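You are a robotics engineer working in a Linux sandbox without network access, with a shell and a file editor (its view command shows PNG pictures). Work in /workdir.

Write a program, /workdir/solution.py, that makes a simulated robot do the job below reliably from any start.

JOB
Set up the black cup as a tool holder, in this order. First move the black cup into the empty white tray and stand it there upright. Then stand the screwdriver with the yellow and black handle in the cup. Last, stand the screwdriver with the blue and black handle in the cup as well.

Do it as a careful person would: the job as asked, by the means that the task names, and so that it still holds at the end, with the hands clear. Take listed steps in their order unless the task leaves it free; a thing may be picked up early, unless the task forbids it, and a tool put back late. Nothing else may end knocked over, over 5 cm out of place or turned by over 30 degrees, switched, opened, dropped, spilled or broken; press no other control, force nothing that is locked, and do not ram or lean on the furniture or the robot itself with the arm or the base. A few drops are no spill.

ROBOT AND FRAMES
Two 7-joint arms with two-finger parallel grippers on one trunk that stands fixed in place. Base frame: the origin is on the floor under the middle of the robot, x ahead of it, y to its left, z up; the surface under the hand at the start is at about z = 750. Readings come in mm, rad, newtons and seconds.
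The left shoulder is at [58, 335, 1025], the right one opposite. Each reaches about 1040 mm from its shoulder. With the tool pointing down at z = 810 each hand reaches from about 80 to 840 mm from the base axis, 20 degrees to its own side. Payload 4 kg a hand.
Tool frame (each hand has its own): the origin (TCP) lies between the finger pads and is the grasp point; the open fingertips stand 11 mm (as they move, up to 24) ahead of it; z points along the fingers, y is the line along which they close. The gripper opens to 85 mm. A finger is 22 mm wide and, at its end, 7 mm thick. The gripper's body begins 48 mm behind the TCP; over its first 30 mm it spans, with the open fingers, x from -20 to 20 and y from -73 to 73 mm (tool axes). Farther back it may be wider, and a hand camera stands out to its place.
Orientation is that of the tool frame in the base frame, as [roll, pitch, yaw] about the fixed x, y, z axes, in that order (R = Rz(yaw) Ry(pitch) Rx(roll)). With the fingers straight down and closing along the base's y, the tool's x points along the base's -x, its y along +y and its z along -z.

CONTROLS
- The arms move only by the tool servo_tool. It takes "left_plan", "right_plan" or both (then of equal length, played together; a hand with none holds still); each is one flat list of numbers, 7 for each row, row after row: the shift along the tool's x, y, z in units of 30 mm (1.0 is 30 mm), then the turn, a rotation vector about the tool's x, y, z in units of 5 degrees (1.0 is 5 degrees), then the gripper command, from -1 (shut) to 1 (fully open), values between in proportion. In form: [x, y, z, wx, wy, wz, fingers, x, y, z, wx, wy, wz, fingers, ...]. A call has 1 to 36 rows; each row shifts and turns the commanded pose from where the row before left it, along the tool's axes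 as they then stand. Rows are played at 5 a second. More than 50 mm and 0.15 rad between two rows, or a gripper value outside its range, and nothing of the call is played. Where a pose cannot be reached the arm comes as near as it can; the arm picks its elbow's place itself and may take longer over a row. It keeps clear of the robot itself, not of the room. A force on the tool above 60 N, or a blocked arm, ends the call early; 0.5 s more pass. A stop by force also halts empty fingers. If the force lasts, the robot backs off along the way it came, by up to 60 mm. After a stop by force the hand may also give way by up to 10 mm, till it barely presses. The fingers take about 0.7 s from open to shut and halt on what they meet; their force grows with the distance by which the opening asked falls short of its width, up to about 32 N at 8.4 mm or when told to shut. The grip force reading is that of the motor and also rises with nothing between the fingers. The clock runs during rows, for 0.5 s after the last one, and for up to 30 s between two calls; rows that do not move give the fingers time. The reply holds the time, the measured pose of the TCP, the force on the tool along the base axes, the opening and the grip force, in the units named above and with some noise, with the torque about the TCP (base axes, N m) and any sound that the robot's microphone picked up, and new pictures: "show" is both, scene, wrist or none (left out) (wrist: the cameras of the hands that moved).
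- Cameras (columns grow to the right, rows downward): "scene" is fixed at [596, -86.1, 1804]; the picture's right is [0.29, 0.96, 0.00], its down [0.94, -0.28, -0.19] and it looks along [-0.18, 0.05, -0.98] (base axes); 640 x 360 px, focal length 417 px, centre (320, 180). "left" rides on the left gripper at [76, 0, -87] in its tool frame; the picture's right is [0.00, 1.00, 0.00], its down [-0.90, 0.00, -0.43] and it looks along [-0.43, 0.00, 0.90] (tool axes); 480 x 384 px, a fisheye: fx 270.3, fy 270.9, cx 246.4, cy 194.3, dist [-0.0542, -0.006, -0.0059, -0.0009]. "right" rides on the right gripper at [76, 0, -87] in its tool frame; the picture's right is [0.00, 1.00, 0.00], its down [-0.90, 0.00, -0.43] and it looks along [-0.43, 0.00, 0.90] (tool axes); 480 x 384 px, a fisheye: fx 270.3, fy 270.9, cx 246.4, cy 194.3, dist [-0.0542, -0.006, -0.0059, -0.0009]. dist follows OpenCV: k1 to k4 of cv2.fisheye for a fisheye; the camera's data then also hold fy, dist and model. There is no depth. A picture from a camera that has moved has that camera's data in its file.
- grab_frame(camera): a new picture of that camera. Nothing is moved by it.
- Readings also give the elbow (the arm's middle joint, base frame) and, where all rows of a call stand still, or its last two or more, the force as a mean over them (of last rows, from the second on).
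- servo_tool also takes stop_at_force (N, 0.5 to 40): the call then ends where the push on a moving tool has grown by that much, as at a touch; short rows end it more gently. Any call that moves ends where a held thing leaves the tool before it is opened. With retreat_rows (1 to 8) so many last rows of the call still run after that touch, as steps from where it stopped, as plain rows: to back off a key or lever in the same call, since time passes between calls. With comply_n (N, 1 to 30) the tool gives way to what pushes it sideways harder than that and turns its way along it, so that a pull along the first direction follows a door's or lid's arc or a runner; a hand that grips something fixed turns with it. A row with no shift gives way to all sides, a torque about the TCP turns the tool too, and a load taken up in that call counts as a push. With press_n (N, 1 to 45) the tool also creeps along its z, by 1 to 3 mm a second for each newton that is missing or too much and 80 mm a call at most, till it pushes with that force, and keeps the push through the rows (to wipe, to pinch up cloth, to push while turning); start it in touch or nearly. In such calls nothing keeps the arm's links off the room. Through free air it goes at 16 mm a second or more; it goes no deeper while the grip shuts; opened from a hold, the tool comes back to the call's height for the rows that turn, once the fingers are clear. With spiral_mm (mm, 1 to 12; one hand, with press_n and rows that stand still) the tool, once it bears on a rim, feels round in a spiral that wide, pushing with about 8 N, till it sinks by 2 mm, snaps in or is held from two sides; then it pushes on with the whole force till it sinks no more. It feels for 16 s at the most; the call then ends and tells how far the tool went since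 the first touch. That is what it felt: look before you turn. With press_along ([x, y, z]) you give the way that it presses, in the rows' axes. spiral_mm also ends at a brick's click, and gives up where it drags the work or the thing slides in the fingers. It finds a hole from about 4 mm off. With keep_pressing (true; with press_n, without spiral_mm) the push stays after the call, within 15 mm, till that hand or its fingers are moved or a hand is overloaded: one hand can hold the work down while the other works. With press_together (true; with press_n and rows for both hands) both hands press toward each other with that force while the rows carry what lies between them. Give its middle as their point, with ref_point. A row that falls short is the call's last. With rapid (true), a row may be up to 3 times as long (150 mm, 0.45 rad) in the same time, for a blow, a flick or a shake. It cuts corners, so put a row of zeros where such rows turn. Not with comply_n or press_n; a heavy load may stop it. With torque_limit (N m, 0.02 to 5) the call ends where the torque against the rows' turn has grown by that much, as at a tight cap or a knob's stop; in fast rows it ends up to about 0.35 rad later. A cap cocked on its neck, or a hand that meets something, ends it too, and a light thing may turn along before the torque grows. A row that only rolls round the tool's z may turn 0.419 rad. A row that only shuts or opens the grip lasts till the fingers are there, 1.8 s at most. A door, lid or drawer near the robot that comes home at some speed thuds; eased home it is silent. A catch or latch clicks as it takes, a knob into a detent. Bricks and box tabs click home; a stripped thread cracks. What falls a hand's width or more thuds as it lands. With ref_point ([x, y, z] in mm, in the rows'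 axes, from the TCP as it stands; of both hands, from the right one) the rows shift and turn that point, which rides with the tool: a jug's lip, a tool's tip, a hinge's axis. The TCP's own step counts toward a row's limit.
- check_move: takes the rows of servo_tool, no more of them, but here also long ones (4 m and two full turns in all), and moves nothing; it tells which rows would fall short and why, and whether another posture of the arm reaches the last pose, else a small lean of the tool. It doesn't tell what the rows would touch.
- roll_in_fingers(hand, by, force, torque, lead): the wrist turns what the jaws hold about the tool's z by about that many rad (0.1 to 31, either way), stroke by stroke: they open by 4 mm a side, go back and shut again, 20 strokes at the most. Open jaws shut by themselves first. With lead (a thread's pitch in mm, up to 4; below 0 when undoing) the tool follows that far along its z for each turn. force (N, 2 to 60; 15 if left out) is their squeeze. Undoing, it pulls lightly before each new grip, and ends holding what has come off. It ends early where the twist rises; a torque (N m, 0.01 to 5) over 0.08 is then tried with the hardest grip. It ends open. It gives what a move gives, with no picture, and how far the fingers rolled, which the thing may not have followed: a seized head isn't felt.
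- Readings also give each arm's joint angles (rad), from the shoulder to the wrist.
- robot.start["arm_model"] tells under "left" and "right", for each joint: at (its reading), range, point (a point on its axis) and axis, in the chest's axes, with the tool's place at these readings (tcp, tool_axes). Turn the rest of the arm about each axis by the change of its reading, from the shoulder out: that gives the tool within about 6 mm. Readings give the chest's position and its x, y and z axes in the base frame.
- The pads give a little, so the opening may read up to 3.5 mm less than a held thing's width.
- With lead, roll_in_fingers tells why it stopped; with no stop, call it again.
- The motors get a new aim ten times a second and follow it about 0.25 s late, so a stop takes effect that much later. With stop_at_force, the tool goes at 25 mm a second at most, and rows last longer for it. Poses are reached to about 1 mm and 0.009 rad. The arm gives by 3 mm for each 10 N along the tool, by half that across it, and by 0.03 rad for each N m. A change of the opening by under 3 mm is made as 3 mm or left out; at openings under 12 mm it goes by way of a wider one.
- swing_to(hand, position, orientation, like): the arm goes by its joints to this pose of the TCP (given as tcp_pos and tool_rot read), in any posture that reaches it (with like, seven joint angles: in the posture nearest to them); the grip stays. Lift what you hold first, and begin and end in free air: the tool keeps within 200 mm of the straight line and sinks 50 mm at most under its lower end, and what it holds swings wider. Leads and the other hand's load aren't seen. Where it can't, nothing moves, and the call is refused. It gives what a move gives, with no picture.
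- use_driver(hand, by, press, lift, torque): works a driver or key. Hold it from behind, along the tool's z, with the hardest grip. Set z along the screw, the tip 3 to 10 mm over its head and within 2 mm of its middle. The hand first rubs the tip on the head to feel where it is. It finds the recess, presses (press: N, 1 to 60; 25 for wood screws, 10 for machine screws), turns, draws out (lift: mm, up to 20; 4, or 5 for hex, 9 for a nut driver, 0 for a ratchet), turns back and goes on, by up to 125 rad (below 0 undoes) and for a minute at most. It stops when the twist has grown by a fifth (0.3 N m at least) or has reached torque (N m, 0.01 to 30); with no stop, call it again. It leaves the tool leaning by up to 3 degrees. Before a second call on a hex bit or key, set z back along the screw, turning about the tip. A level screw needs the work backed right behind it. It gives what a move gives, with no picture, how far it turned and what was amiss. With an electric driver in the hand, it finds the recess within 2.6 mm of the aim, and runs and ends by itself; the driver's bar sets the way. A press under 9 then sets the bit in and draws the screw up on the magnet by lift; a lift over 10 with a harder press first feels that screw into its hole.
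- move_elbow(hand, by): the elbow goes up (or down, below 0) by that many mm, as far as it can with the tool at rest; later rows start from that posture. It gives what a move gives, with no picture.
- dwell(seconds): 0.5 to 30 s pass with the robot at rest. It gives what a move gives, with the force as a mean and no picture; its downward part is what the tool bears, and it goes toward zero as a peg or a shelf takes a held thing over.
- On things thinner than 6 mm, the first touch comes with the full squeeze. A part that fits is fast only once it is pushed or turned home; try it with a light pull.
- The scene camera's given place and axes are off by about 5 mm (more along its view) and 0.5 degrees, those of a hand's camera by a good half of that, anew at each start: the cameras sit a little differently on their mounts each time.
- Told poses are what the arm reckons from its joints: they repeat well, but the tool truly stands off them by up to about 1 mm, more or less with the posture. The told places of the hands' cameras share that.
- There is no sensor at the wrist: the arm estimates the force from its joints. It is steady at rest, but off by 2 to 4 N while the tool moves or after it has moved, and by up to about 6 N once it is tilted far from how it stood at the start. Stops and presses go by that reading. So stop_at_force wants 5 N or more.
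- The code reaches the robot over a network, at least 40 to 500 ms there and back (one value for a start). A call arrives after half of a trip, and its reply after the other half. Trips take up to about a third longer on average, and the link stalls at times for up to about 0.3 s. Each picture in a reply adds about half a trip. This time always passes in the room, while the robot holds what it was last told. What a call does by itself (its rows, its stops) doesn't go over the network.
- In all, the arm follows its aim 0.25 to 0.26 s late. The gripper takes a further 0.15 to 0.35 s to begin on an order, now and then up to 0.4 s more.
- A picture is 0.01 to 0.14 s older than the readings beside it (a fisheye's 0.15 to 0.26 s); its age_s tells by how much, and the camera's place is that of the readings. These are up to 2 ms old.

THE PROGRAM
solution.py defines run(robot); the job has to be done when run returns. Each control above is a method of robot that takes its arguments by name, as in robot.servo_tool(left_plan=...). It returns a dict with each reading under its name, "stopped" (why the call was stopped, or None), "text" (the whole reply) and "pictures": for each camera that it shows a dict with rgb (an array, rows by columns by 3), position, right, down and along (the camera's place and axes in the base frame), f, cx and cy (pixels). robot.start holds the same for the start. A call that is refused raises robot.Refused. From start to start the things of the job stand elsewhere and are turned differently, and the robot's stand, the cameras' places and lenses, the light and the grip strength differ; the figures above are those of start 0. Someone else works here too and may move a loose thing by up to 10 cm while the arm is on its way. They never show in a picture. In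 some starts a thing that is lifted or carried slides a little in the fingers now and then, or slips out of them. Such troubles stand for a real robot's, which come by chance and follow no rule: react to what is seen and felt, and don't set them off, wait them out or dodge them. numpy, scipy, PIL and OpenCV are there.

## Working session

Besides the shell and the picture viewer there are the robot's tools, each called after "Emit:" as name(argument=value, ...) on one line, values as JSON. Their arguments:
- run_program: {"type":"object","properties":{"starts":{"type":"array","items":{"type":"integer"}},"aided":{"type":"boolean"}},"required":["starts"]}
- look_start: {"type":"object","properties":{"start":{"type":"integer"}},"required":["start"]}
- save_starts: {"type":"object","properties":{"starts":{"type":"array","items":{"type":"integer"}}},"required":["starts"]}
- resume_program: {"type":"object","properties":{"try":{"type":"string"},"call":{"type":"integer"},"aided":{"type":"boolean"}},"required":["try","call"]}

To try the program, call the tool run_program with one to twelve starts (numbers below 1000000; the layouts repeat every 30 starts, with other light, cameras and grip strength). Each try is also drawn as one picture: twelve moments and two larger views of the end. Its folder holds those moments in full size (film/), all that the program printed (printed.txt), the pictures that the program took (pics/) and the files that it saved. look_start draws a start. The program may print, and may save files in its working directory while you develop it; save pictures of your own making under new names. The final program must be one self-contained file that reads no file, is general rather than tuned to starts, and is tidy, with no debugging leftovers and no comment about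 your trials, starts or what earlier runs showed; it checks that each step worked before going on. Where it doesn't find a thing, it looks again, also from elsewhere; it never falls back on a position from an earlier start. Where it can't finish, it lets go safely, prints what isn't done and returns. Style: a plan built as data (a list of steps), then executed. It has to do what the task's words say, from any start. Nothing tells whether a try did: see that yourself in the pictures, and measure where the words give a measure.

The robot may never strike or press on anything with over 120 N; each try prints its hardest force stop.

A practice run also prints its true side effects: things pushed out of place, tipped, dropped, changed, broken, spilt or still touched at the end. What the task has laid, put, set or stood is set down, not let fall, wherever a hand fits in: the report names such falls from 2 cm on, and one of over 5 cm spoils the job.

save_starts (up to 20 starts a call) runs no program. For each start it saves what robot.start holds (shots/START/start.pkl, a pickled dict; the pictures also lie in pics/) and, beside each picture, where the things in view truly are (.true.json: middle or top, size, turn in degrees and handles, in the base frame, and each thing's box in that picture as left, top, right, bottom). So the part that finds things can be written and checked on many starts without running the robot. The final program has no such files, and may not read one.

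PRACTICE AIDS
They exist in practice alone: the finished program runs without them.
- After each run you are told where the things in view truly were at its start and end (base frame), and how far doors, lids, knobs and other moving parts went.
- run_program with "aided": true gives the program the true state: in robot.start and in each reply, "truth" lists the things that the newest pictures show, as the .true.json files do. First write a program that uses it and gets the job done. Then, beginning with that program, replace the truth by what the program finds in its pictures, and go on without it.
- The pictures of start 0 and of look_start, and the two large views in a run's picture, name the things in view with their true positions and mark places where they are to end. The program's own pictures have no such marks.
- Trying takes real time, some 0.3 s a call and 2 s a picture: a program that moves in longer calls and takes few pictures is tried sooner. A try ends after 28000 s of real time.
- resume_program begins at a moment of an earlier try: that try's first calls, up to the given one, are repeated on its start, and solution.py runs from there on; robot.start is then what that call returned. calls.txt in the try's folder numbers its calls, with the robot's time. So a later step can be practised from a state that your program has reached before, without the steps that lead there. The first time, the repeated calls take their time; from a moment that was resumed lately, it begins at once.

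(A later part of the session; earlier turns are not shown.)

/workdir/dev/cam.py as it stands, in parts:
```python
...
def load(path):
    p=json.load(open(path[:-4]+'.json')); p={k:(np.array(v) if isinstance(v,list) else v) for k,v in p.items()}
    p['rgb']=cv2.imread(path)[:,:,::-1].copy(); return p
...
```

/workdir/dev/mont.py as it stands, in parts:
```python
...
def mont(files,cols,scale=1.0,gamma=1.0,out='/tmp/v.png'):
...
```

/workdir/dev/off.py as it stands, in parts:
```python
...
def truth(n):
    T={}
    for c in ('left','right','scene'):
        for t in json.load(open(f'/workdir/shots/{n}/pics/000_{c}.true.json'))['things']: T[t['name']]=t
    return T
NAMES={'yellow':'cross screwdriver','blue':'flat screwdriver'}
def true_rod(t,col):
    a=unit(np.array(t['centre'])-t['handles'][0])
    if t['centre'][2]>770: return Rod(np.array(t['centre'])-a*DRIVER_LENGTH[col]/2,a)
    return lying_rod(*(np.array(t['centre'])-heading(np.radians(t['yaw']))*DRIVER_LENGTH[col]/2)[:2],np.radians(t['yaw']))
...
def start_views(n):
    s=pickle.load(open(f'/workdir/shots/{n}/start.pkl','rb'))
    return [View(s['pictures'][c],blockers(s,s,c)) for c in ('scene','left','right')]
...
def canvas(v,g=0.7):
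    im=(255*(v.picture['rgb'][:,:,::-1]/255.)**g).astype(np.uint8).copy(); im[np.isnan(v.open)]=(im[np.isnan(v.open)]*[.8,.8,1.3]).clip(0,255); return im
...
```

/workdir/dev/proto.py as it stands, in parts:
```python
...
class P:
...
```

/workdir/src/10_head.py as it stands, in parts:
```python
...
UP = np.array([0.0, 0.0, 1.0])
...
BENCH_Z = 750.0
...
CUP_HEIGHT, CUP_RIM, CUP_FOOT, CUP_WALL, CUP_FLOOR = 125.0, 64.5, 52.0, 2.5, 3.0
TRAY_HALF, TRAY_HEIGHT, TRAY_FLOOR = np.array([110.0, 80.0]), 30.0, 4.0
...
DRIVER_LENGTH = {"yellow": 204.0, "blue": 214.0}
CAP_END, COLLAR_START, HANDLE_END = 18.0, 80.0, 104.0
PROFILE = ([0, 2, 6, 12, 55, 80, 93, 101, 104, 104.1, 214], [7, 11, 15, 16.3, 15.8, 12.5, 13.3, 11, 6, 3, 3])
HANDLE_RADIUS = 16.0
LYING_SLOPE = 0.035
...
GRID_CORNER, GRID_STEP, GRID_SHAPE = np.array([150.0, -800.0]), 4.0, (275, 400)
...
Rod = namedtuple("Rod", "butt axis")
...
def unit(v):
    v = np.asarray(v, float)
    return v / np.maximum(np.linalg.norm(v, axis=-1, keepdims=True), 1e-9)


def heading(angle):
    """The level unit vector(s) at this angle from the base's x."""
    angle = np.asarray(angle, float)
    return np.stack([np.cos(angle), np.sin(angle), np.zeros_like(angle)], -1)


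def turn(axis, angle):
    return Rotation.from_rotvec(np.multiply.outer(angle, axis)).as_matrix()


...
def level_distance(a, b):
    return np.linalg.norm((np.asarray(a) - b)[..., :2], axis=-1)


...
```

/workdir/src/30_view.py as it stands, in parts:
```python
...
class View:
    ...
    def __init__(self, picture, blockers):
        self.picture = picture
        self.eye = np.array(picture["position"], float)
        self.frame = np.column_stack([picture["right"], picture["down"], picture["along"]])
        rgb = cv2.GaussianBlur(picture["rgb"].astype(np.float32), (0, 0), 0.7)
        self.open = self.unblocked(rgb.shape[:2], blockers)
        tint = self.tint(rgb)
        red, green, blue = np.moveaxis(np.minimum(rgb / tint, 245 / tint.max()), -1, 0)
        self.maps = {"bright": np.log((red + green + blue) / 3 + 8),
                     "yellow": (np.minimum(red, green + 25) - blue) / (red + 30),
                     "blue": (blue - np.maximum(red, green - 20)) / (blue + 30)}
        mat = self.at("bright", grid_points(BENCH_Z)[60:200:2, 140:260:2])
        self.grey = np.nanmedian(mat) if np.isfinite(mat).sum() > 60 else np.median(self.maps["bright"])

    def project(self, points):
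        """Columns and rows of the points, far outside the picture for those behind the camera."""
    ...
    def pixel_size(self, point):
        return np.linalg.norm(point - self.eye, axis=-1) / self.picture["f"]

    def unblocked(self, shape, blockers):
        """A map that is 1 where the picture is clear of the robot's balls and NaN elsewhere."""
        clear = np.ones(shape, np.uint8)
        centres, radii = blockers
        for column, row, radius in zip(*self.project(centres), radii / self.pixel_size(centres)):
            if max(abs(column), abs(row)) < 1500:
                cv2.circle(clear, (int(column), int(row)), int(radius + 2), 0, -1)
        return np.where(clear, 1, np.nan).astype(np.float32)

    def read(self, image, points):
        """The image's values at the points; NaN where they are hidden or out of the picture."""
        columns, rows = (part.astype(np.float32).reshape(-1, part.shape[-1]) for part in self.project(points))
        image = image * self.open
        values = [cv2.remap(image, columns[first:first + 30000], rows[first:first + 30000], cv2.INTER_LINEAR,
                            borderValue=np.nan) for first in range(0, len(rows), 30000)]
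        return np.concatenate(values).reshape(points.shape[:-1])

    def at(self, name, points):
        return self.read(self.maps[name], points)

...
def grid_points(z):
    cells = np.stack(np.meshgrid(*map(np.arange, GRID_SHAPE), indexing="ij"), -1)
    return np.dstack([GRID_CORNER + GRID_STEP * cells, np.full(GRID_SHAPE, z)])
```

View /tmp/v.png

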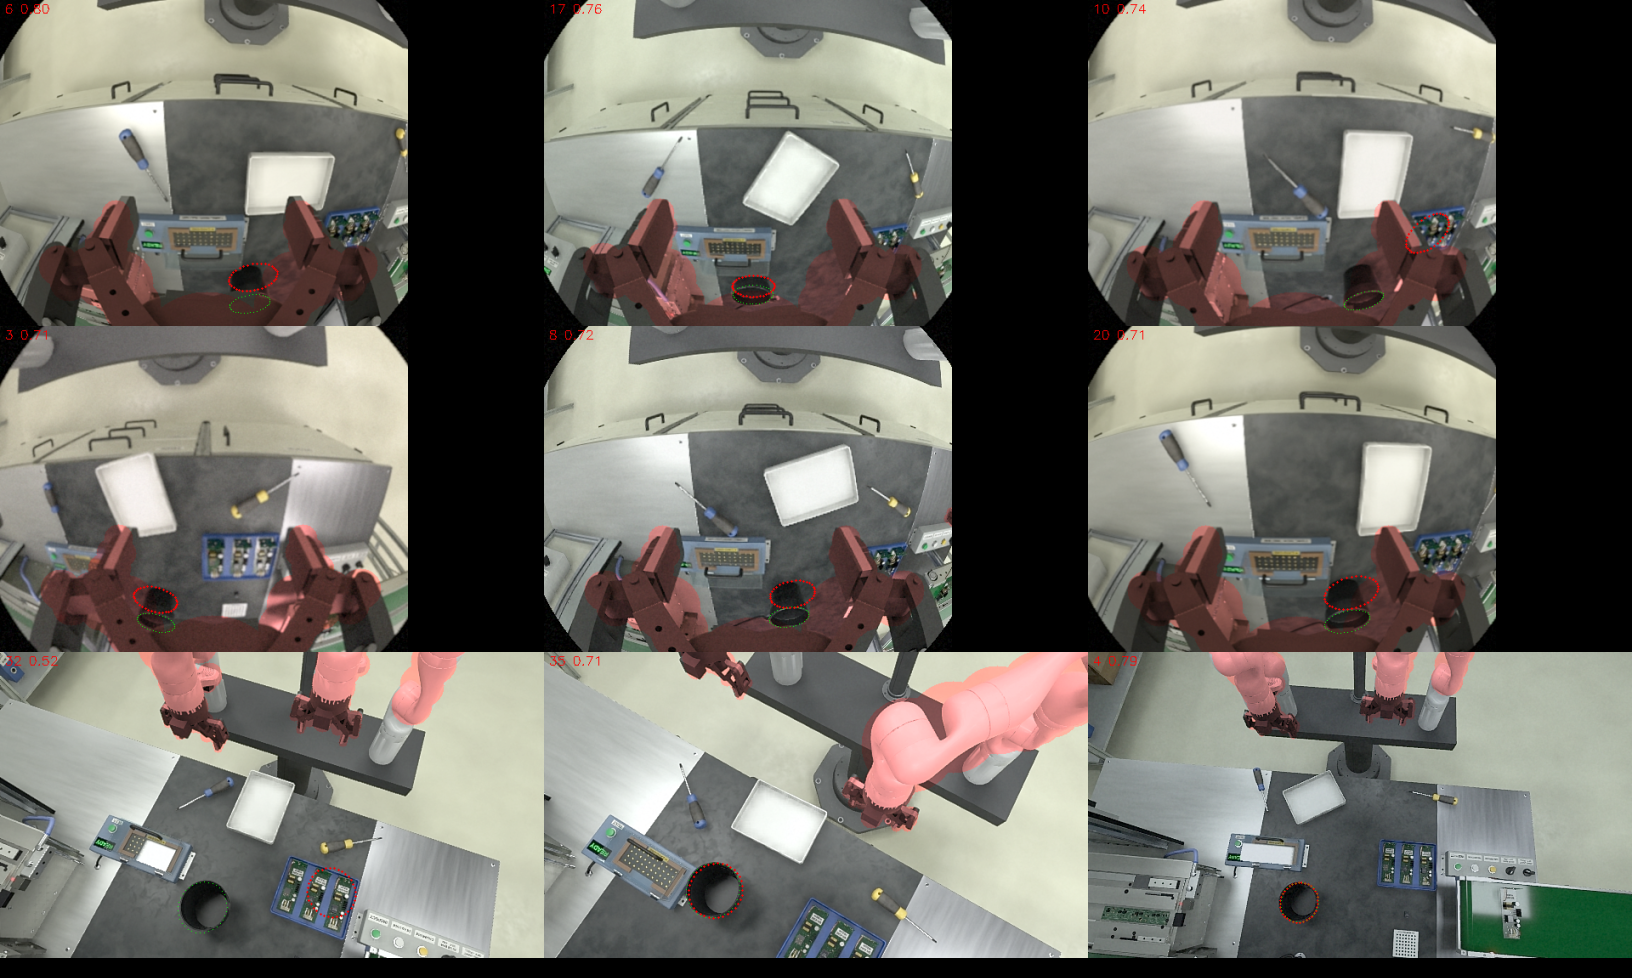

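```bash
cd /workdir && cat > src/35_find.py <<'E'
# ---------------------------------------------------------------- finding things
# A "votes" function tells, for each trial placing of a shape, how well each of its edges shows in a
# view: from -1 to 1, NaN where it is hidden.  `blur` is how far off, in mm, a trial may still be.

def lattice(*ranges):
    return np.stack(np.meshgrid(*ranges, indexing="ij"), -1).reshape(-1, len(ranges)).astype(float)


def on_plane(trials, z):
    return np.column_stack([trials[:, :2], np.full(len(trials), z)])


def agreement(votes, least=0.5):
    """The mean vote; hidden edges count as 0 once less than `least` of them is seen."""
    seen = np.isfinite(votes)
    return np.where(seen, votes, 0).sum(-1) / np.maximum(seen.sum(-1), least * votes.shape[-1])


def climb(score, start, spread, rounds=5):
    """The parameters near `start` with the highest score."""
    best, rng = np.array(start, float), np.random.default_rng(0)
    for narrowing in 0.6 ** np.arange(rounds):
        steps = narrowing * np.multiply(spread, rng.normal(size=(25 * len(best), len(best))))
        trials = best + np.vstack([0 * best, steps])
        best = trials[score(trials).argmax()]
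    return best


def peaks(score, trials, count, apart=30.0):
    """The best few trials whose first two parameters lie apart from each other."""
    values = np.concatenate([score(trials[first:first + 3000]) for first in range(0, len(trials), 3000)])
    found = []
    for _ in range(count):
        found.append(trials[values.argmax()])
        values[level_distance(trials, found[-1]) < apart] = -np.inf
    return found


def fit(view, votes, start, spread):
    """The parameters near `start` that fit one view best, how well they do and how much of the shape shows."""
    for blur, narrowing in ((7.0, 1.0), (3.0, 0.5), (0.0, 0.2)):
        start = climb(lambda trials: agreement(votes(view, trials, blur)), start, narrowing * np.array(spread), 3)
    last = votes(view, start[None], 1.5)
    return start, agreement(last)[0], np.isfinite(last).mean()


def locate(views, votes, starts, spread, enough):
    """The parameters, near one of `starts`, on which the views agree best; None if they don't show the shape."""
    best, best_value = None, 0.0
    for start in starts:
        found, values, shown = map(np.array, zip(*(fit(view, votes, start, spread) for view in views)))
        value = (values * shown).sum() / (shown.sum() + 0.2)
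        if values.max() >= enough and value > best_value:
            doubt = np.array([view.doubt(np.r_[start[:2], BENCH_Z]) for view in views])
            best, best_value = np.average(found, 0, (values >= enough) * (values * shown / doubt) ** 2), value
    return best, best_value


def pooled(views, votes, blur):
    return lambda trials: sum(agreement(votes(view, trials, blur), 0.9) for view in views)


def edge_votes(view, name, points, outward, blur, full):
    """Whether the map is higher, by `full`, just inside the points than just outside them."""
    reach = np.hypot(blur, 1.5 * view.pixel_size(points[:, :1]))[..., None] * outward
    return np.clip((view.at(name, points - reach) - view.at(name, points + reach)) / full, -1, 1)


def box_outline(half, count):
    """Points round a level rectangle at the origin, and the outward direction at each."""
    along = np.linspace(-0.85, 0.85, count)[:, None]
    outward = heading(np.arange(4) * np.pi / 2)
    points = [out * half[k % 2] + np.cross(UP, out) * half[1 - k % 2] * along for k, out in enumerate(outward)]
    return np.vstack(points), np.repeat(outward, count, 0)


def tray_votes(view, trials, blur):
    """Trials are (x, y, yaw): a white rectangle."""
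    outline, outward = box_outline(TRAY_HALF, 4 if blur > 10 else 10)
    spin = np.swapaxes(turn(UP, trials[:, 2]), 1, 2)
    points, outward = on_plane(trials, BENCH_Z + TRAY_HEIGHT)[:, None] + outline @ spin, outward @ spin
    white = np.clip((view.at("bright", points - 15 * outward) - view.grey - 0.3) / 0.3, 0, 1)
    return white * edge_votes(view, "bright", points, outward, blur, 0.35)


def cup_votes(view, feet, blur):
    """Trials are the middles of the foot: the mouth is darker than all round it, the foot than the bench."""
    outward = heading(np.linspace(0, 2 * np.pi, 20 if blur > 7 else 40, endpoint=False))
    rim = feet[:, None] + (CUP_RIM - 1.5) * outward + CUP_HEIGHT * UP
    return edge_votes(view, "bright", rim, -outward, np.hypot(blur, 2.0), 0.45)


def find_tray(views, near=None):
    spots = (np.arange(220, 800, 14), np.arange(-360, 360, 14)) if near is None else around(near, 14)
    starts = peaks(pooled(views, tray_votes, 15.0), lattice(*spots, np.radians(np.arange(0, 180, 12))), 2, 60.0)
    return locate(views, tray_votes, starts, (10, 10, 0.08), 0.75)


def find_cup(views, z, near=None):
    def votes(view, trials, blur):
        return cup_votes(view, on_plane(trials, z), blur)

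    spots = (np.arange(250, 1120, 9), np.arange(-420, 420, 9)) if near is None else around(near, 7)
    return locate(views, votes, peaks(pooled(views, votes, 11.0), lattice(*spots), 4), (10, 10), 0.6)


def around(point, step):
    offsets = np.arange(-126, 127, step)
    return point[0] + offsets, point[1] + offsets


def find_fixture(views, half, z, side):
    """The middle of the blue fixture of this half size that stands square to the robot on that side."""
    points = grid_points(z)
    blue = agreement(np.dstack([np.clip(view.at("blue", points) / 0.12 - 0.4, 0, 1) for view in views]), 0.01)

    def within(margin):
        size = tuple(int(cells) | 1 for cells in 2 * (np.array(half[::-1]) + margin) / GRID_STEP)
        return cv2.boxFilter(blue, -1, size, normalize=False, borderType=cv2.BORDER_CONSTANT)

    frame = 2 * within(0) - within(-14) - 0.5 * within(14)
    frame[(side * points[..., 1] < 50) | (side * points[..., 1] > 450)] = 0
    cell = np.unravel_index(frame.argmax(), frame.shape)
    return points[cell][:2], frame[cell]


E
python3 - <<'E'
s=open('/workdir/src/30_view.py').read()
s=s.replace('''    def unblocked(''','''    def doubt(self, point):
        """How far off, in mm, this camera may place something near the point."""
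        return np.linalg.norm(point - self.eye) * (0.008 if self.picture.get("model") == "fisheye" else 0.012)

    def unblocked(''')
s=s.replace('''        image = image * self.open
''','').replace('''self.read(self.maps[name], points)''','''self.read(self.maps[name], points)''')
s=s.replace("rgb = cv2.GaussianBlur(picture[\"rgb\"].astype(np.float32), (0, 0), 0.7)\n        self.open = self.unblocked(rgb.shape[:2], blockers)\n","rgb = cv2.GaussianBlur(picture[\"rgb\"].astype(np.float32), (0, 0), 0.7)\n        self.open = self.unblocked(rgb.shape[:2], blockers)\n        rgb *= self.open[..., None]\n").replace("np.median(self.maps","np.nanmedian(self.maps")
open('/workdir/src/30_view.py','w').write(s)
E
cat > /tmp/t4.py <<'E'
exec(open('/workdir/dev/off.py').read())
F={}
for n in range(40):
    V=start_views(n); T=truth(n); t0=time.time()
    te=find_fixture(V,[60,148],785,-1); bo=find_fixture(V,[90,112],768,1); t1=time.time(); F[n]=(te[0],bo[0])
    out='%2d te %s %.0f %s bo %s %.0f |'%(n,te[0],te[1],te[0]-T['tester hood']['centre'][:2] if 'tester hood' in T else '',bo[0],bo[1])
    p,s=find_tray(V); out+=' %.0f(%.2f)'%(level_distance(p[:2],T['parts tray']['centre'][:2]),s)
    out+=' |'; t2=time.time()
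    p,s=find_cup(V,750.); out+=' %.0f(%.2f)'%(level_distance(p[:2],T['cup']['centre'][:2]),s) if p is not None else ' none'
    print(out,'%.1f %.1f %.1f'%(t1-t0,t2-t1,time.time()-t2) if n<2 else '')
pickle.dump(F,open('/tmp/F.pkl','wb'))
E
python3 /tmp/t4.py
```

```text
 0 te [ 678. -308.] 877  bo [798. 248.] 1083 | 1(0.94) | 9(0.74) 0.1 0.6 0.2
 1 te [ 726. -304.] 781 [  3. -39.] bo [838. 252.] 1148 | 3(0.93) | 6(0.67) 0.1 0.6 0.2
 2 te [ 678. -300.] 826 [  5. -35.] bo [630. 256.] 1191 | 2(0.87) | 3(0.72) 
 3 te [ 794. -300.] 773  bo [734. 252.] 1164 | 3(0.92) | 11(0.71) 
 4 te [ 726. -308.] 783 [  3. -43.] bo [722. 248.] 1127 | 5(0.91) | none 
 5 te [ 770. -348.] 836  bo [710. 204.] 1159 | 4(0.87) | 4(0.78) 
 6 te [ 774. -256.] 892  bo [810. 264.] 1082 | 5(0.93) | 7(0.74) 
 7 te [ 778. -256.] 814  bo [882. 300.] 1178 | 5(0.93) | 2(0.77) 
 8 te [ 722. -248.] 941  bo [818. 308.] 1196 | 5(0.94) | 6(0.79) 
 9 te [ 726. -304.] 955 [  3. -39.] bo [770. 180.] 1089 | 3(0.93) | 11(0.66) 
10 te [ 774. -252.] 974  bo [806. 252.] 1190 | 2(0.93) | 7(0.71) 
11 te [ 722. -360.] 664 [ -1. -45.] bo [714. 188.] 1020 | 5(0.92) | 9(0.79) 
12 te [ 718. -248.] 1018 [ -5. -33.] bo [818. 304.] 1045 | 4(0.93) | 12(0.65) 
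13 te [ 722. -300.] 893 [ -1. -35.] bo [762. 204.] 1110 | 1(0.92) | 3(0.73) 
14 te [ 770. -292.] 947  bo [814. 220.] 1041 | 3(0.91) | 18(0.76) 
15 te [ 574. -252.] 955 [  1. -37.] bo [698. 304.] 1130 | 1(0.91) | 4(0.63) 
16 te [ 730. -352.] 870 [  7. -37.] bo [822. 208.] 1154 | 1(0.93) | 5(0.77) 
17 te [ 778. -256.] 912  bo [846. 296.] 1166 | 7(0.93) | none 
18 te [ 782. -256.] 817  bo [750. 296.] 1168 | 6(0.92) | 4(0.80) 
19 te [ 674. -304.] 875  bo [666. 248.] 1216 | 5(0.94) | 7(0.79) 
20 te [ 722. -304.] 886 [ -1. -39.] bo [762. 208.] 1001 | 2(0.93) | 446(0.54) 
21 te [ 774. -304.] 797  bo [910. 248.] 1091 | 9(0.93) | 18(0.61) 
22 te [ 674. -348.] 813 [  1. -33.] bo [710. 116.] 1147 | 1(0.94) | 4(0.79) 
23 te [ 670. -304.] 804 [ -3. -39.] bo [614. 256.] 1165 | 3(0.91) | 4(0.85) 
24 te [ 774. -252.] 951 [  1. -37.] bo [894. 304.] 1104 | 6(0.93) | 12(0.79) 
25 te [ 770. -356.] 1010  bo [722. 200.] 1207 | 4(0.89) | 4(0.82) 
26 te [ 726. -248.] 1050 [  3. -33.] bo [770. 216.] 1068 | 2(0.84) | 6(0.85) 
27 te [ 722. -356.] 966  bo [722. 200.] 1082 | 3(0.93) | 2(0.73) 
28 te [ 774. -304.] 824  bo [902. 248.] 1287 | 5(0.94) | 4(0.84) 
29 te [ 674. -248.] 731  bo [798. 304.] 1140 | 6(0.94) | 5(0.78) 
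30 te [ 674. -308.] 921 [  1. -43.] bo [794. 248.] 1259 | 4(0.91) | 4(0.80) 
31 te [ 718. -296.] 838 [ -5. -31.] bo [834. 252.] 1113 | 2(0.94) | 11(0.77) 
32 te [ 674. -304.] 876 [  1. -39.] bo [618. 252.] 1200 | 6(0.91) | 3(0.76) 
33 te [ 782. -308.] 765  bo [730. 248.] 1122 | 3(0.91) | 5(0.72) 
34 te [ 722. -304.] 814  bo [730. 248.] 1130 | 6(0.92) | 3(0.74) 
35 te [ 774. -352.] 970  bo [714. 200.] 1189 | 4(0.89) | 3(0.69) 
36 te [ 778. -256.] 808  bo [822. 272.] 1187 | 2(0.93) | 1(0.78) 
37 te [ 782. -256.] 844 [  9. -41.] bo [890. 300.] 1123 | 2(0.93) | 11(0.73) 
38 te [ 718. -256.] 769  bo [830. 304.] 1139 | 3(0.94) | 14(0.77) 
39 te [ 726. -300.] 825 [  3. -35.] bo [770. 180.] 1201 | 2(0.93) | none 
```

```bash
cd /workdir && cat > /tmp/t5.py <<'E'
exec(open('/workdir/dev/off.py').read())
ims=[]
for n in (4,17,20,39,21,32,35,15,12,9):
    V=start_views(n); T=truth(n); c=np.array(T['cup']['centre'][:2],float)
    vo=lambda view,tr,b: cup_votes(view,on_plane(tr,750.),b)
    print(n,[(np.round(f[0]-c),round(float(f[1]),2),round(float(f[2]),2)) for f in (fit(v,vo,c,(10,10)) for v in V)], [p-c for p in peaks(pooled(V,vo,11.),lattice(np.arange(250,1120,9),np.arange(-420,420,9)),4)])
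    v=V[0]; u,w=v.project(np.r_[c,850.][None]); u,w=int(u[0]),int(w[0]); im=np.pad(canvas(v),((60,60),(60,60),(0,0)))[w+10:w+110,u+10:u+110].copy(); ims.append(im)
mont(ims,5,3.2)
E
python3 /tmp/t5.py
```

```text
4 [(array([-2., -2.]), 0.85, 1.0), (array([0., 0.]), 0.0, 0.0), (array([ 6., -1.]), 0.65, 0.35)] [array([-529.,   90.]), array([-241., -126.]), array([-367., -126.]), array([-547.,  153.])]
17 [(array([-3., -2.]), 0.81, 1.0), (array([0., 0.]), 0.0, 0.0), (array([-53.,   3.]), 0.66, 0.65)] [array([-52., -46.]), array([-484.,   17.]), array([-196.,  -55.]), array([-169., -145.])]
20 [(array([-10., -24.]), 0.92, 1.0), (array([-39.,  13.]), 0.44, 0.25), (array([-4.,  3.]), 0.38, 0.2)] [array([224., 450.]), array([-46., 441.]), array([-352.,  -81.]), array([-244.,  324.])]
39 [(array([-5.,  6.]), 0.87, 1.0), (array([ 8., -5.]), 0.23, 0.12), (array([0., 0.]), 0.0, 0.0)] [array([-274., -244.]), array([-607.,   80.]), array([-463., -145.]), array([-319.,  233.])]
21 [(array([-2., -6.]), 0.84, 1.0), (array([0., 0.]), 0.0, 0.0), (array([-3.,  8.]), 0.3, 0.15)] [array([-501.,  -36.]), array([  3., -27.]), array([-492.,  -81.]), array([-60., 396.])]
32 [(array([-5.,  9.]), 0.72, 1.0), (array([ 3., -8.]), 0.95, 0.47), (array([-4., -1.]), 0.89, 0.78)] [array([ 3., -3.]), array([-87., -12.]), array([-195., -201.]), array([-402.,  168.])]
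35 [(array([-2.,  4.]), 0.7, 1.0), (array([-35.,   9.]), 0.4, 0.33), (array([-2.,  3.]), 0.99, 0.57)] [array([-1., -8.]), array([-82., -17.]), array([-10., -44.]), array([-154.,  244.])]
15 [(array([-2.,  3.]), 0.83, 1.0), (array([-29.,   8.]), 0.43, 0.25), (array([-6.,  1.]), 0.5, 0.28)] [array([-4.,  7.]), array([-607.,  205.]), array([-355., -119.]), array([-571.,  -47.])]
12 [(array([-5., 11.]), 0.9, 1.0), (array([-31.,  14.]), 0.41, 0.3), (array([-26., -10.]), 0.34, 0.23)] [array([-7., 19.]), array([-160., -197.]), array([ -79., -206.]), array([-16., -17.])]
9 [(array([8., 7.]), 0.85, 1.0), (array([ 5., -1.]), 0.24, 0.12), (array([0., 0.]), 0.0, 0.0)] [array([ -4., -10.]), array([-256., -253.]), array([-337., -154.]), array([-301.,   89.])]
```

View /tmp/v.png

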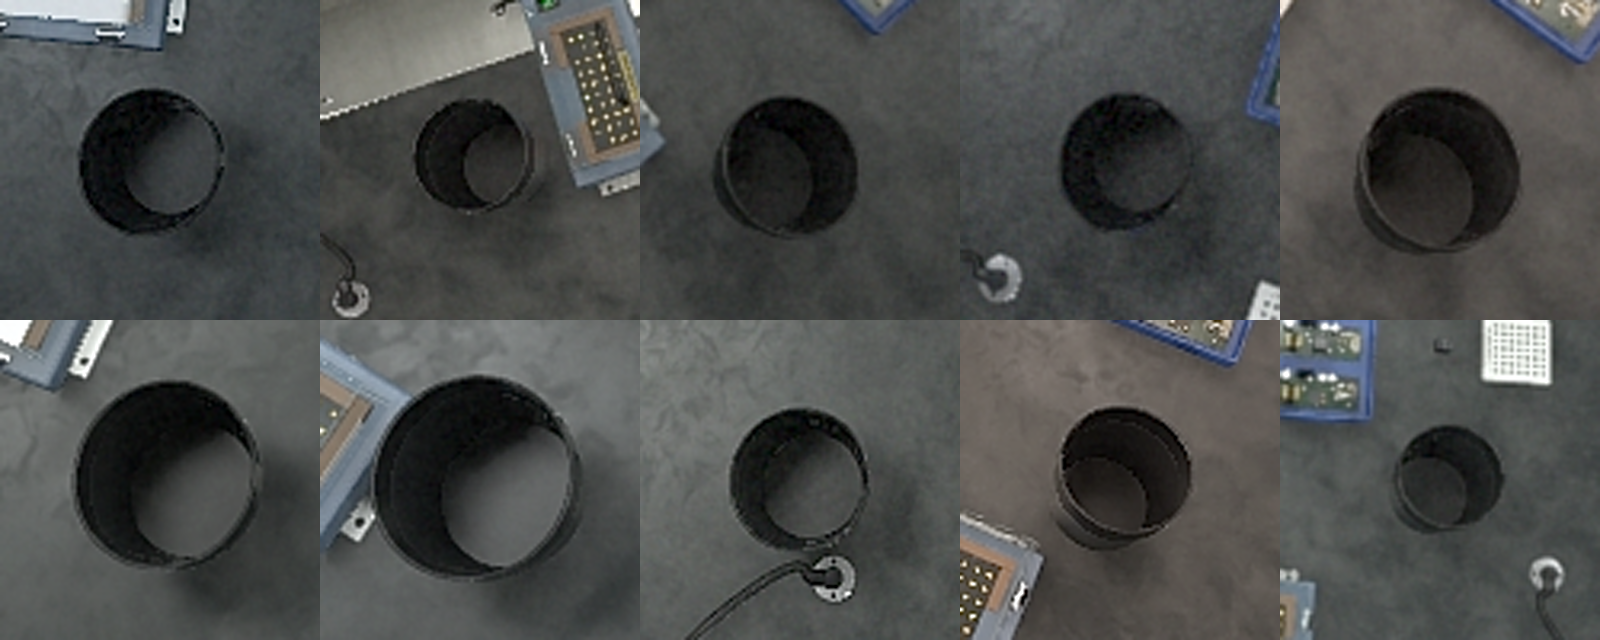

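```bash
cd /workdir && python3 - <<'E'
s=open('src/35_find.py').read()
a=s.index('def peaks('); b=s.index('def fit(')
s=s[:a]+'''def leads(views, votes, trials, blur, count=2):
    """The most promising trials: a few from each view, with their first two parameters apart."""
    found = []
    for view in views:
        values = np.concatenate([agreement(votes(view, trials[first:first + 3000], blur), 0.7)
                                 for first in range(0, len(trials), 3000)])
        for _ in range(count):
            best = trials[values.argmax()]
            if values.max() > 0.25 and all(level_distance(best, other) > 15 for other in found):
                found.append(best)
            values[level_distance(trials, best) < 40] = -1
    return found


'''+s[b:]
a=s.index('def pooled('); b=s.index('def edge_votes(')
s=s[:a]+s[b:]
s=s.replace('''    starts = peaks(pooled(views, tray_votes, 15.0), lattice(*spots, np.radians(np.arange(0, 180, 12))), 2, 60.0)
''','''    starts = leads(views, tray_votes, lattice(*spots, np.radians(np.arange(0, 180, 12))), 15.0, 1)
''').replace("peaks(pooled(views, votes, 11.0), lattice(*spots), 4)","leads(views, votes, lattice(*spots), 8.0)")
s=s.replace('''the mouth is darker than all round it, the foot than the bench."""''','''the mouth is black, and darker than all round it."""''')
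s=s.replace('''    return edge_votes(view, "bright", rim, -outward, np.hypot(blur, 2.0), 0.45)
''','''    black = np.clip((view.grey - view.at("bright", rim - (4 + blur) * outward)) / 0.35, 0, 1)
    return black * edge_votes(view, "bright", rim, -outward, np.hypot(blur, 2.0), 0.4)
''')
s+='''def rod_votes(view, rods, colour, blur):
    """Trials are stacked Rods: cap and collar stand out in colour, the shaft in brightness."""
    butt, axis = rods.butt[:, None], rods.axis[:, None]
    reach = np.hypot(blur, 1.5 * view.pixel_size(butt + 60 * axis))[..., None]

    def on(stations, sideways, farther=0.0, wider=0.0):
        """Points that face the camera: `sideways` is from -1 to 1 across the silhouette."""
        stations, sideways = np.array(stations, float), np.array(sideways, float)[:, None]
        middle = butt + stations[:, None] * axis
        across = unit(np.cross(axis, view.eye - middle))
        radius = np.interp(stations, *PROFILE)[:, None]
        return (middle + farther * axis + (radius * sideways + wider * np.sign(sideways)) * across
                + radius * np.sqrt(1 - sideways ** 2) * np.cross(across, axis))

    def stands_out(inner, outer):
        return np.clip((view.at(colour, inner) - view.at(colour, outer)) / FULL_COLOUR[colour], -1, 1)

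    inset = np.minimum(reach, 8.0)
    flanks = ([8, 13, 86, 96] * 2, [-1] * 4 + [1] * 4)
    ends, toward = ([CAP_END] * 3 + [COLLAR_START] * 3, [-0.5, 0, 0.5] * 2), np.repeat([1, -1], 3)[:, None]
    tips, beyond = ([1] * 2 + [HANDLE_END - 2] * 2, [-0.8, 0.8] * 2), np.repeat([-1, 1], 2)[:, None]
    votes = [stands_out(on(*flanks, wider=-inset), on(*flanks, wider=reach)),
             stands_out(on(*ends, farther=-toward * inset), on(*ends, farther=toward * reach)),
             stands_out(on(*tips, farther=-beyond * (inset + 1)), on(*tips, farther=beyond * (reach + 7)))]
    if blur < 5:
        shaft = np.linspace(120, DRIVER_LENGTH[colour] - 22, 5)
        left, middle, right = (view.at("bright", on(shaft, [side] * 5, wider=reach + 2)) for side in (-1, 0, 1))
        votes.append(np.clip((np.abs(2 * middle - left - right) - np.abs(left - right)) / 0.6, 0, 1))
    return np.hstack(votes)


def lying_rods(trials):
    """Trials are (x, y, yaw) of the middle of the handle."""
    axis = unit(heading(trials[:, 2]) - LYING_SLOPE * UP)
    return Rod(on_plane(trials, BENCH_Z + HANDLE_RADIUS - 1) - HANDLE_END / 2 * axis, axis)


def single(rods):
    return Rod(rods.butt[0], rods.axis[0])


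def find_lying(views, colour, allowed):
    """A screwdriver flat on the bench, among the places that `allowed` lets through."""
    def votes(view, trials, blur):
        return rod_votes(view, lying_rods(trials), colour, blur)

    points = grid_points(BENCH_Z + 20)
    starts = []
    for view in views:
        tint = np.clip(np.nan_to_num(view.at(colour, points)) / FULL_COLOUR[colour], 0, 1.5)
        blob = cv2.GaussianBlur(tint, (0, 0), 1.5) - cv2.GaussianBlur(tint, (0, 0), 5)
        cells = (blob == ndimage.maximum_filter(blob, 5)) & (blob > 0.15) & allowed(points)
        if cells.any():
            spots = lattice(np.arange(cells.sum()), np.radians(np.arange(0, 360, 6)), [-43, 40])
            middles = points[cells][spots[:, 0].astype(int)] - spots[:, 2:] * heading(spots[:, 1])
            starts += leads([view], votes, np.column_stack([middles[:, :2], spots[:, 1]]), 6.0)
    starts += [start + [0, 0, np.pi] for start in starts]
    found, value = locate(views, votes, starts, (7, 7, 0.1), 0.55)
    return (None if found is None else single(lying_rods(found[None]))), value


'''
s=s.replace('''
def lattice(''','''
FULL_COLOUR = {"yellow": 0.3, "blue": 0.2}


def lattice(''',1)
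open('src/35_find.py','w').write(s)
E
cat > /tmp/t4.py <<'E'
exec(open('/workdir/dev/off.py').read())
F=pickle.load(open('/tmp/F.pkl','rb'))
for n in range(40):
    V=start_views(n); T=truth(n); t0=time.time(); out='%2d'%n
    p,s=find_cup(V,750.); out+=' cup %.0f(%.2f)'%(level_distance(p[:2],T['cup']['centre'][:2]),s) if p is not None else ' none'
    te,bo=F[n]; ok=lambda P: ~(np.all(abs(P[...,:2]-te)<[58,146],-1)|np.all(abs(P[...,:2]-bo)<[88,110],-1))&(P[...,0]<te[0]+100)&(abs(P[...,1])<700)
    t1=time.time()
    for col in NAMES:
        r,s=find_lying(V,col,ok); tr=true_rod(T[NAMES[col]],col)
        out+=' | %s '%col+('none' if r is None else '%.0f %.0f° (%.2f)'%(level_distance(r.butt,tr.butt),np.degrees(np.arccos(min(1,r.axis@tr.axis))),s))
    print(out,'%.1f %.1f'%(t1-t0,time.time()-t1) if n<3 else '')
E
python3 /tmp/t4.py
```

```text
 0 cup 10(0.77) | yellow 2 0° (0.84) | blue 5 2° (0.94) 0.4 3.0
 1 cup 6(0.69) | yellow 4 1° (0.72) | blue 5 0° (0.94) 0.5 2.8
 2 cup 3(0.74) | yellow 5 0° (0.72) | blue 2 0° (0.93) 0.3 2.1
 3 cup 10(0.71) | yellow 6 0° (0.73) | blue 3 2° (0.78) 
 4 cup 1(0.71) | yellow 3 1° (0.85) | blue 4 2° (0.79) 
 5 cup 4(0.79) | yellow 5 0° (0.68) | blue 3 0° (0.86) 
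 6 cup 7(0.75) | yellow 9 1° (0.72) | blue 3 3° (0.80) 
 7 cup 4(0.77) | yellow 3 1° (0.77) | blue 4 0° (0.85) 
 8 cup 6(0.81) | yellow 3 0° (0.75) | blue 5 3° (0.83) 
 9 cup 11(0.68) | yellow 5 1° (0.72) | blue 1 1° (0.84) 
10 cup 8(0.72) | yellow 4 0° (0.74) | blue 4 0° (0.89) 
11 cup 11(0.80) | yellow 3 2° (0.76) | blue 2 1° (0.88) 
12 cup 12(0.64) | yellow 2 1° (0.71) | blue 3 0° (0.79) 
13 cup 4(0.74) | yellow 6 0° (0.79) | blue 2 1° (0.84) 
14 cup 19(0.77) | yellow 4 1° (0.80) | blue 6 1° (0.86) 
15 cup 4(0.63) | yellow 3 1° (0.79) | blue 2 1° (0.91) 
16 cup 7(0.77) | yellow 6 0° (0.82) | blue 6 0° (0.86) 
17 cup 34(0.69) | yellow 11 2° (0.74) | blue 9 1° (0.79) 
18 cup 4(0.82) | yellow 6 1° (0.64) | blue 9 5° (0.82) 
19 cup 7(0.80) | yellow 5 1° (0.77) | blue 3 1° (0.90) 
20 cup 26(0.74) | yellow 5 1° (0.69) | blue 2 1° (0.80) 
21 cup 18(0.63) | yellow 2 0° (0.80) | blue 5 1° (0.94) 
22 cup 3(0.79) | yellow 6 0° (0.70) | blue 3 1° (0.78) 
23 cup 4(0.86) | yellow 1 0° (0.85) | blue 3 0° (0.88) 
24 cup 12(0.78) | yellow 5 1° (0.81) | blue 1 1° (0.84) 
25 cup 5(0.82) | yellow 2 2° (0.76) | blue 5 2° (0.72) 
26 cup 7(0.86) | yellow 6 1° (0.81) | blue 3 2° (0.87) 
27 cup 2(0.73) | yellow 6 0° (0.83) | blue 3 1° (0.83) 
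28 cup 4(0.83) | yellow 6 0° (0.71) | blue 6 0° (0.85) 
29 cup 5(0.79) | yellow 4 1° (0.74) | blue 2 0° (0.72) 
30 cup 4(0.80) | yellow 4 0° (0.80) | blue 7 1° (0.94) 
31 cup 13(0.77) | yellow 3 1° (0.75) | blue 3 1° (0.93) 
32 cup 4(0.77) | yellow 7 0° (0.77) | blue 5 1° (0.94) 
33 cup 13(0.73) | yellow 6 0° (0.72) | blue 5 3° (0.82) 
34 cup 5(0.75) | yellow 2 1° (0.83) | blue 5 0° (0.77) 
35 cup 4(0.69) | yellow 5 1° (0.68) | blue 3 1° (0.87) 
36 cup 0(0.80) | yellow 4 2° (0.69) | blue 1 1° (0.73) 
37 cup 11(0.74) | yellow 3 0° (0.77) | blue 7 0° (0.89) 
38 cup 14(0.77) | yellow 4 0° (0.77) | blue 1 2° (0.84) 
39 cup 8(0.69) | yellow 3 0° (0.73) | blue 4 0° (0.83) 
```

```bash
cd /workdir && cat > /tmp/t6.py <<'E'
exec(open('/workdir/dev/off.py').read())
F=pickle.load(open('/tmp/F.pkl','rb'))
X,Y=np.meshgrid(np.arange(400,-400,-2.),np.arange(1200,-700,-2.4),indexing='ij')
Z=(750,810,900,1000); acc={z:[] for z in Z}
for n in range(40):
    v=start_views(n)[0]; te=np.round((F[n][0]-[724,-302])/50)*50+[724,-302]
    for z in Z: acc[z].append(v.at('bright',np.dstack([X+te[0],Y+te[1],np.full(X.shape,z)])).astype(np.float32)-v.grey)
ims=[]
for z in Z:
    m=np.nanmean(acc[z],0); im=cv2.cvtColor(np.clip(np.nan_to_num(m)*90+100,0,255).astype(np.uint8),cv2.COLOR_GRAY2BGR)
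    for y in range(-600,1200,100): c=int((1200-y)/2.4); cv2.line(im,(c,390),(c,400),(0,0,255)); cv2.putText(im,str(y),(c-12,386),0,.33,(0,0,255)); 
    for x in range(-300,400,100): r=int((400-x)/2); cv2.line(im,(0,r),(10,r),(0,0,255)); cv2.putText(im,str(x),(12,r+3),0,.33,(0,0,255))
    cv2.putText(im,'z=%d'%z,(300,15),0,.5,(0,0,255)); ims.append(im)
mont(ims,2,1.03)
E
python3 /tmp/t6.py 2>/dev/null
```

```text
(no output)
```

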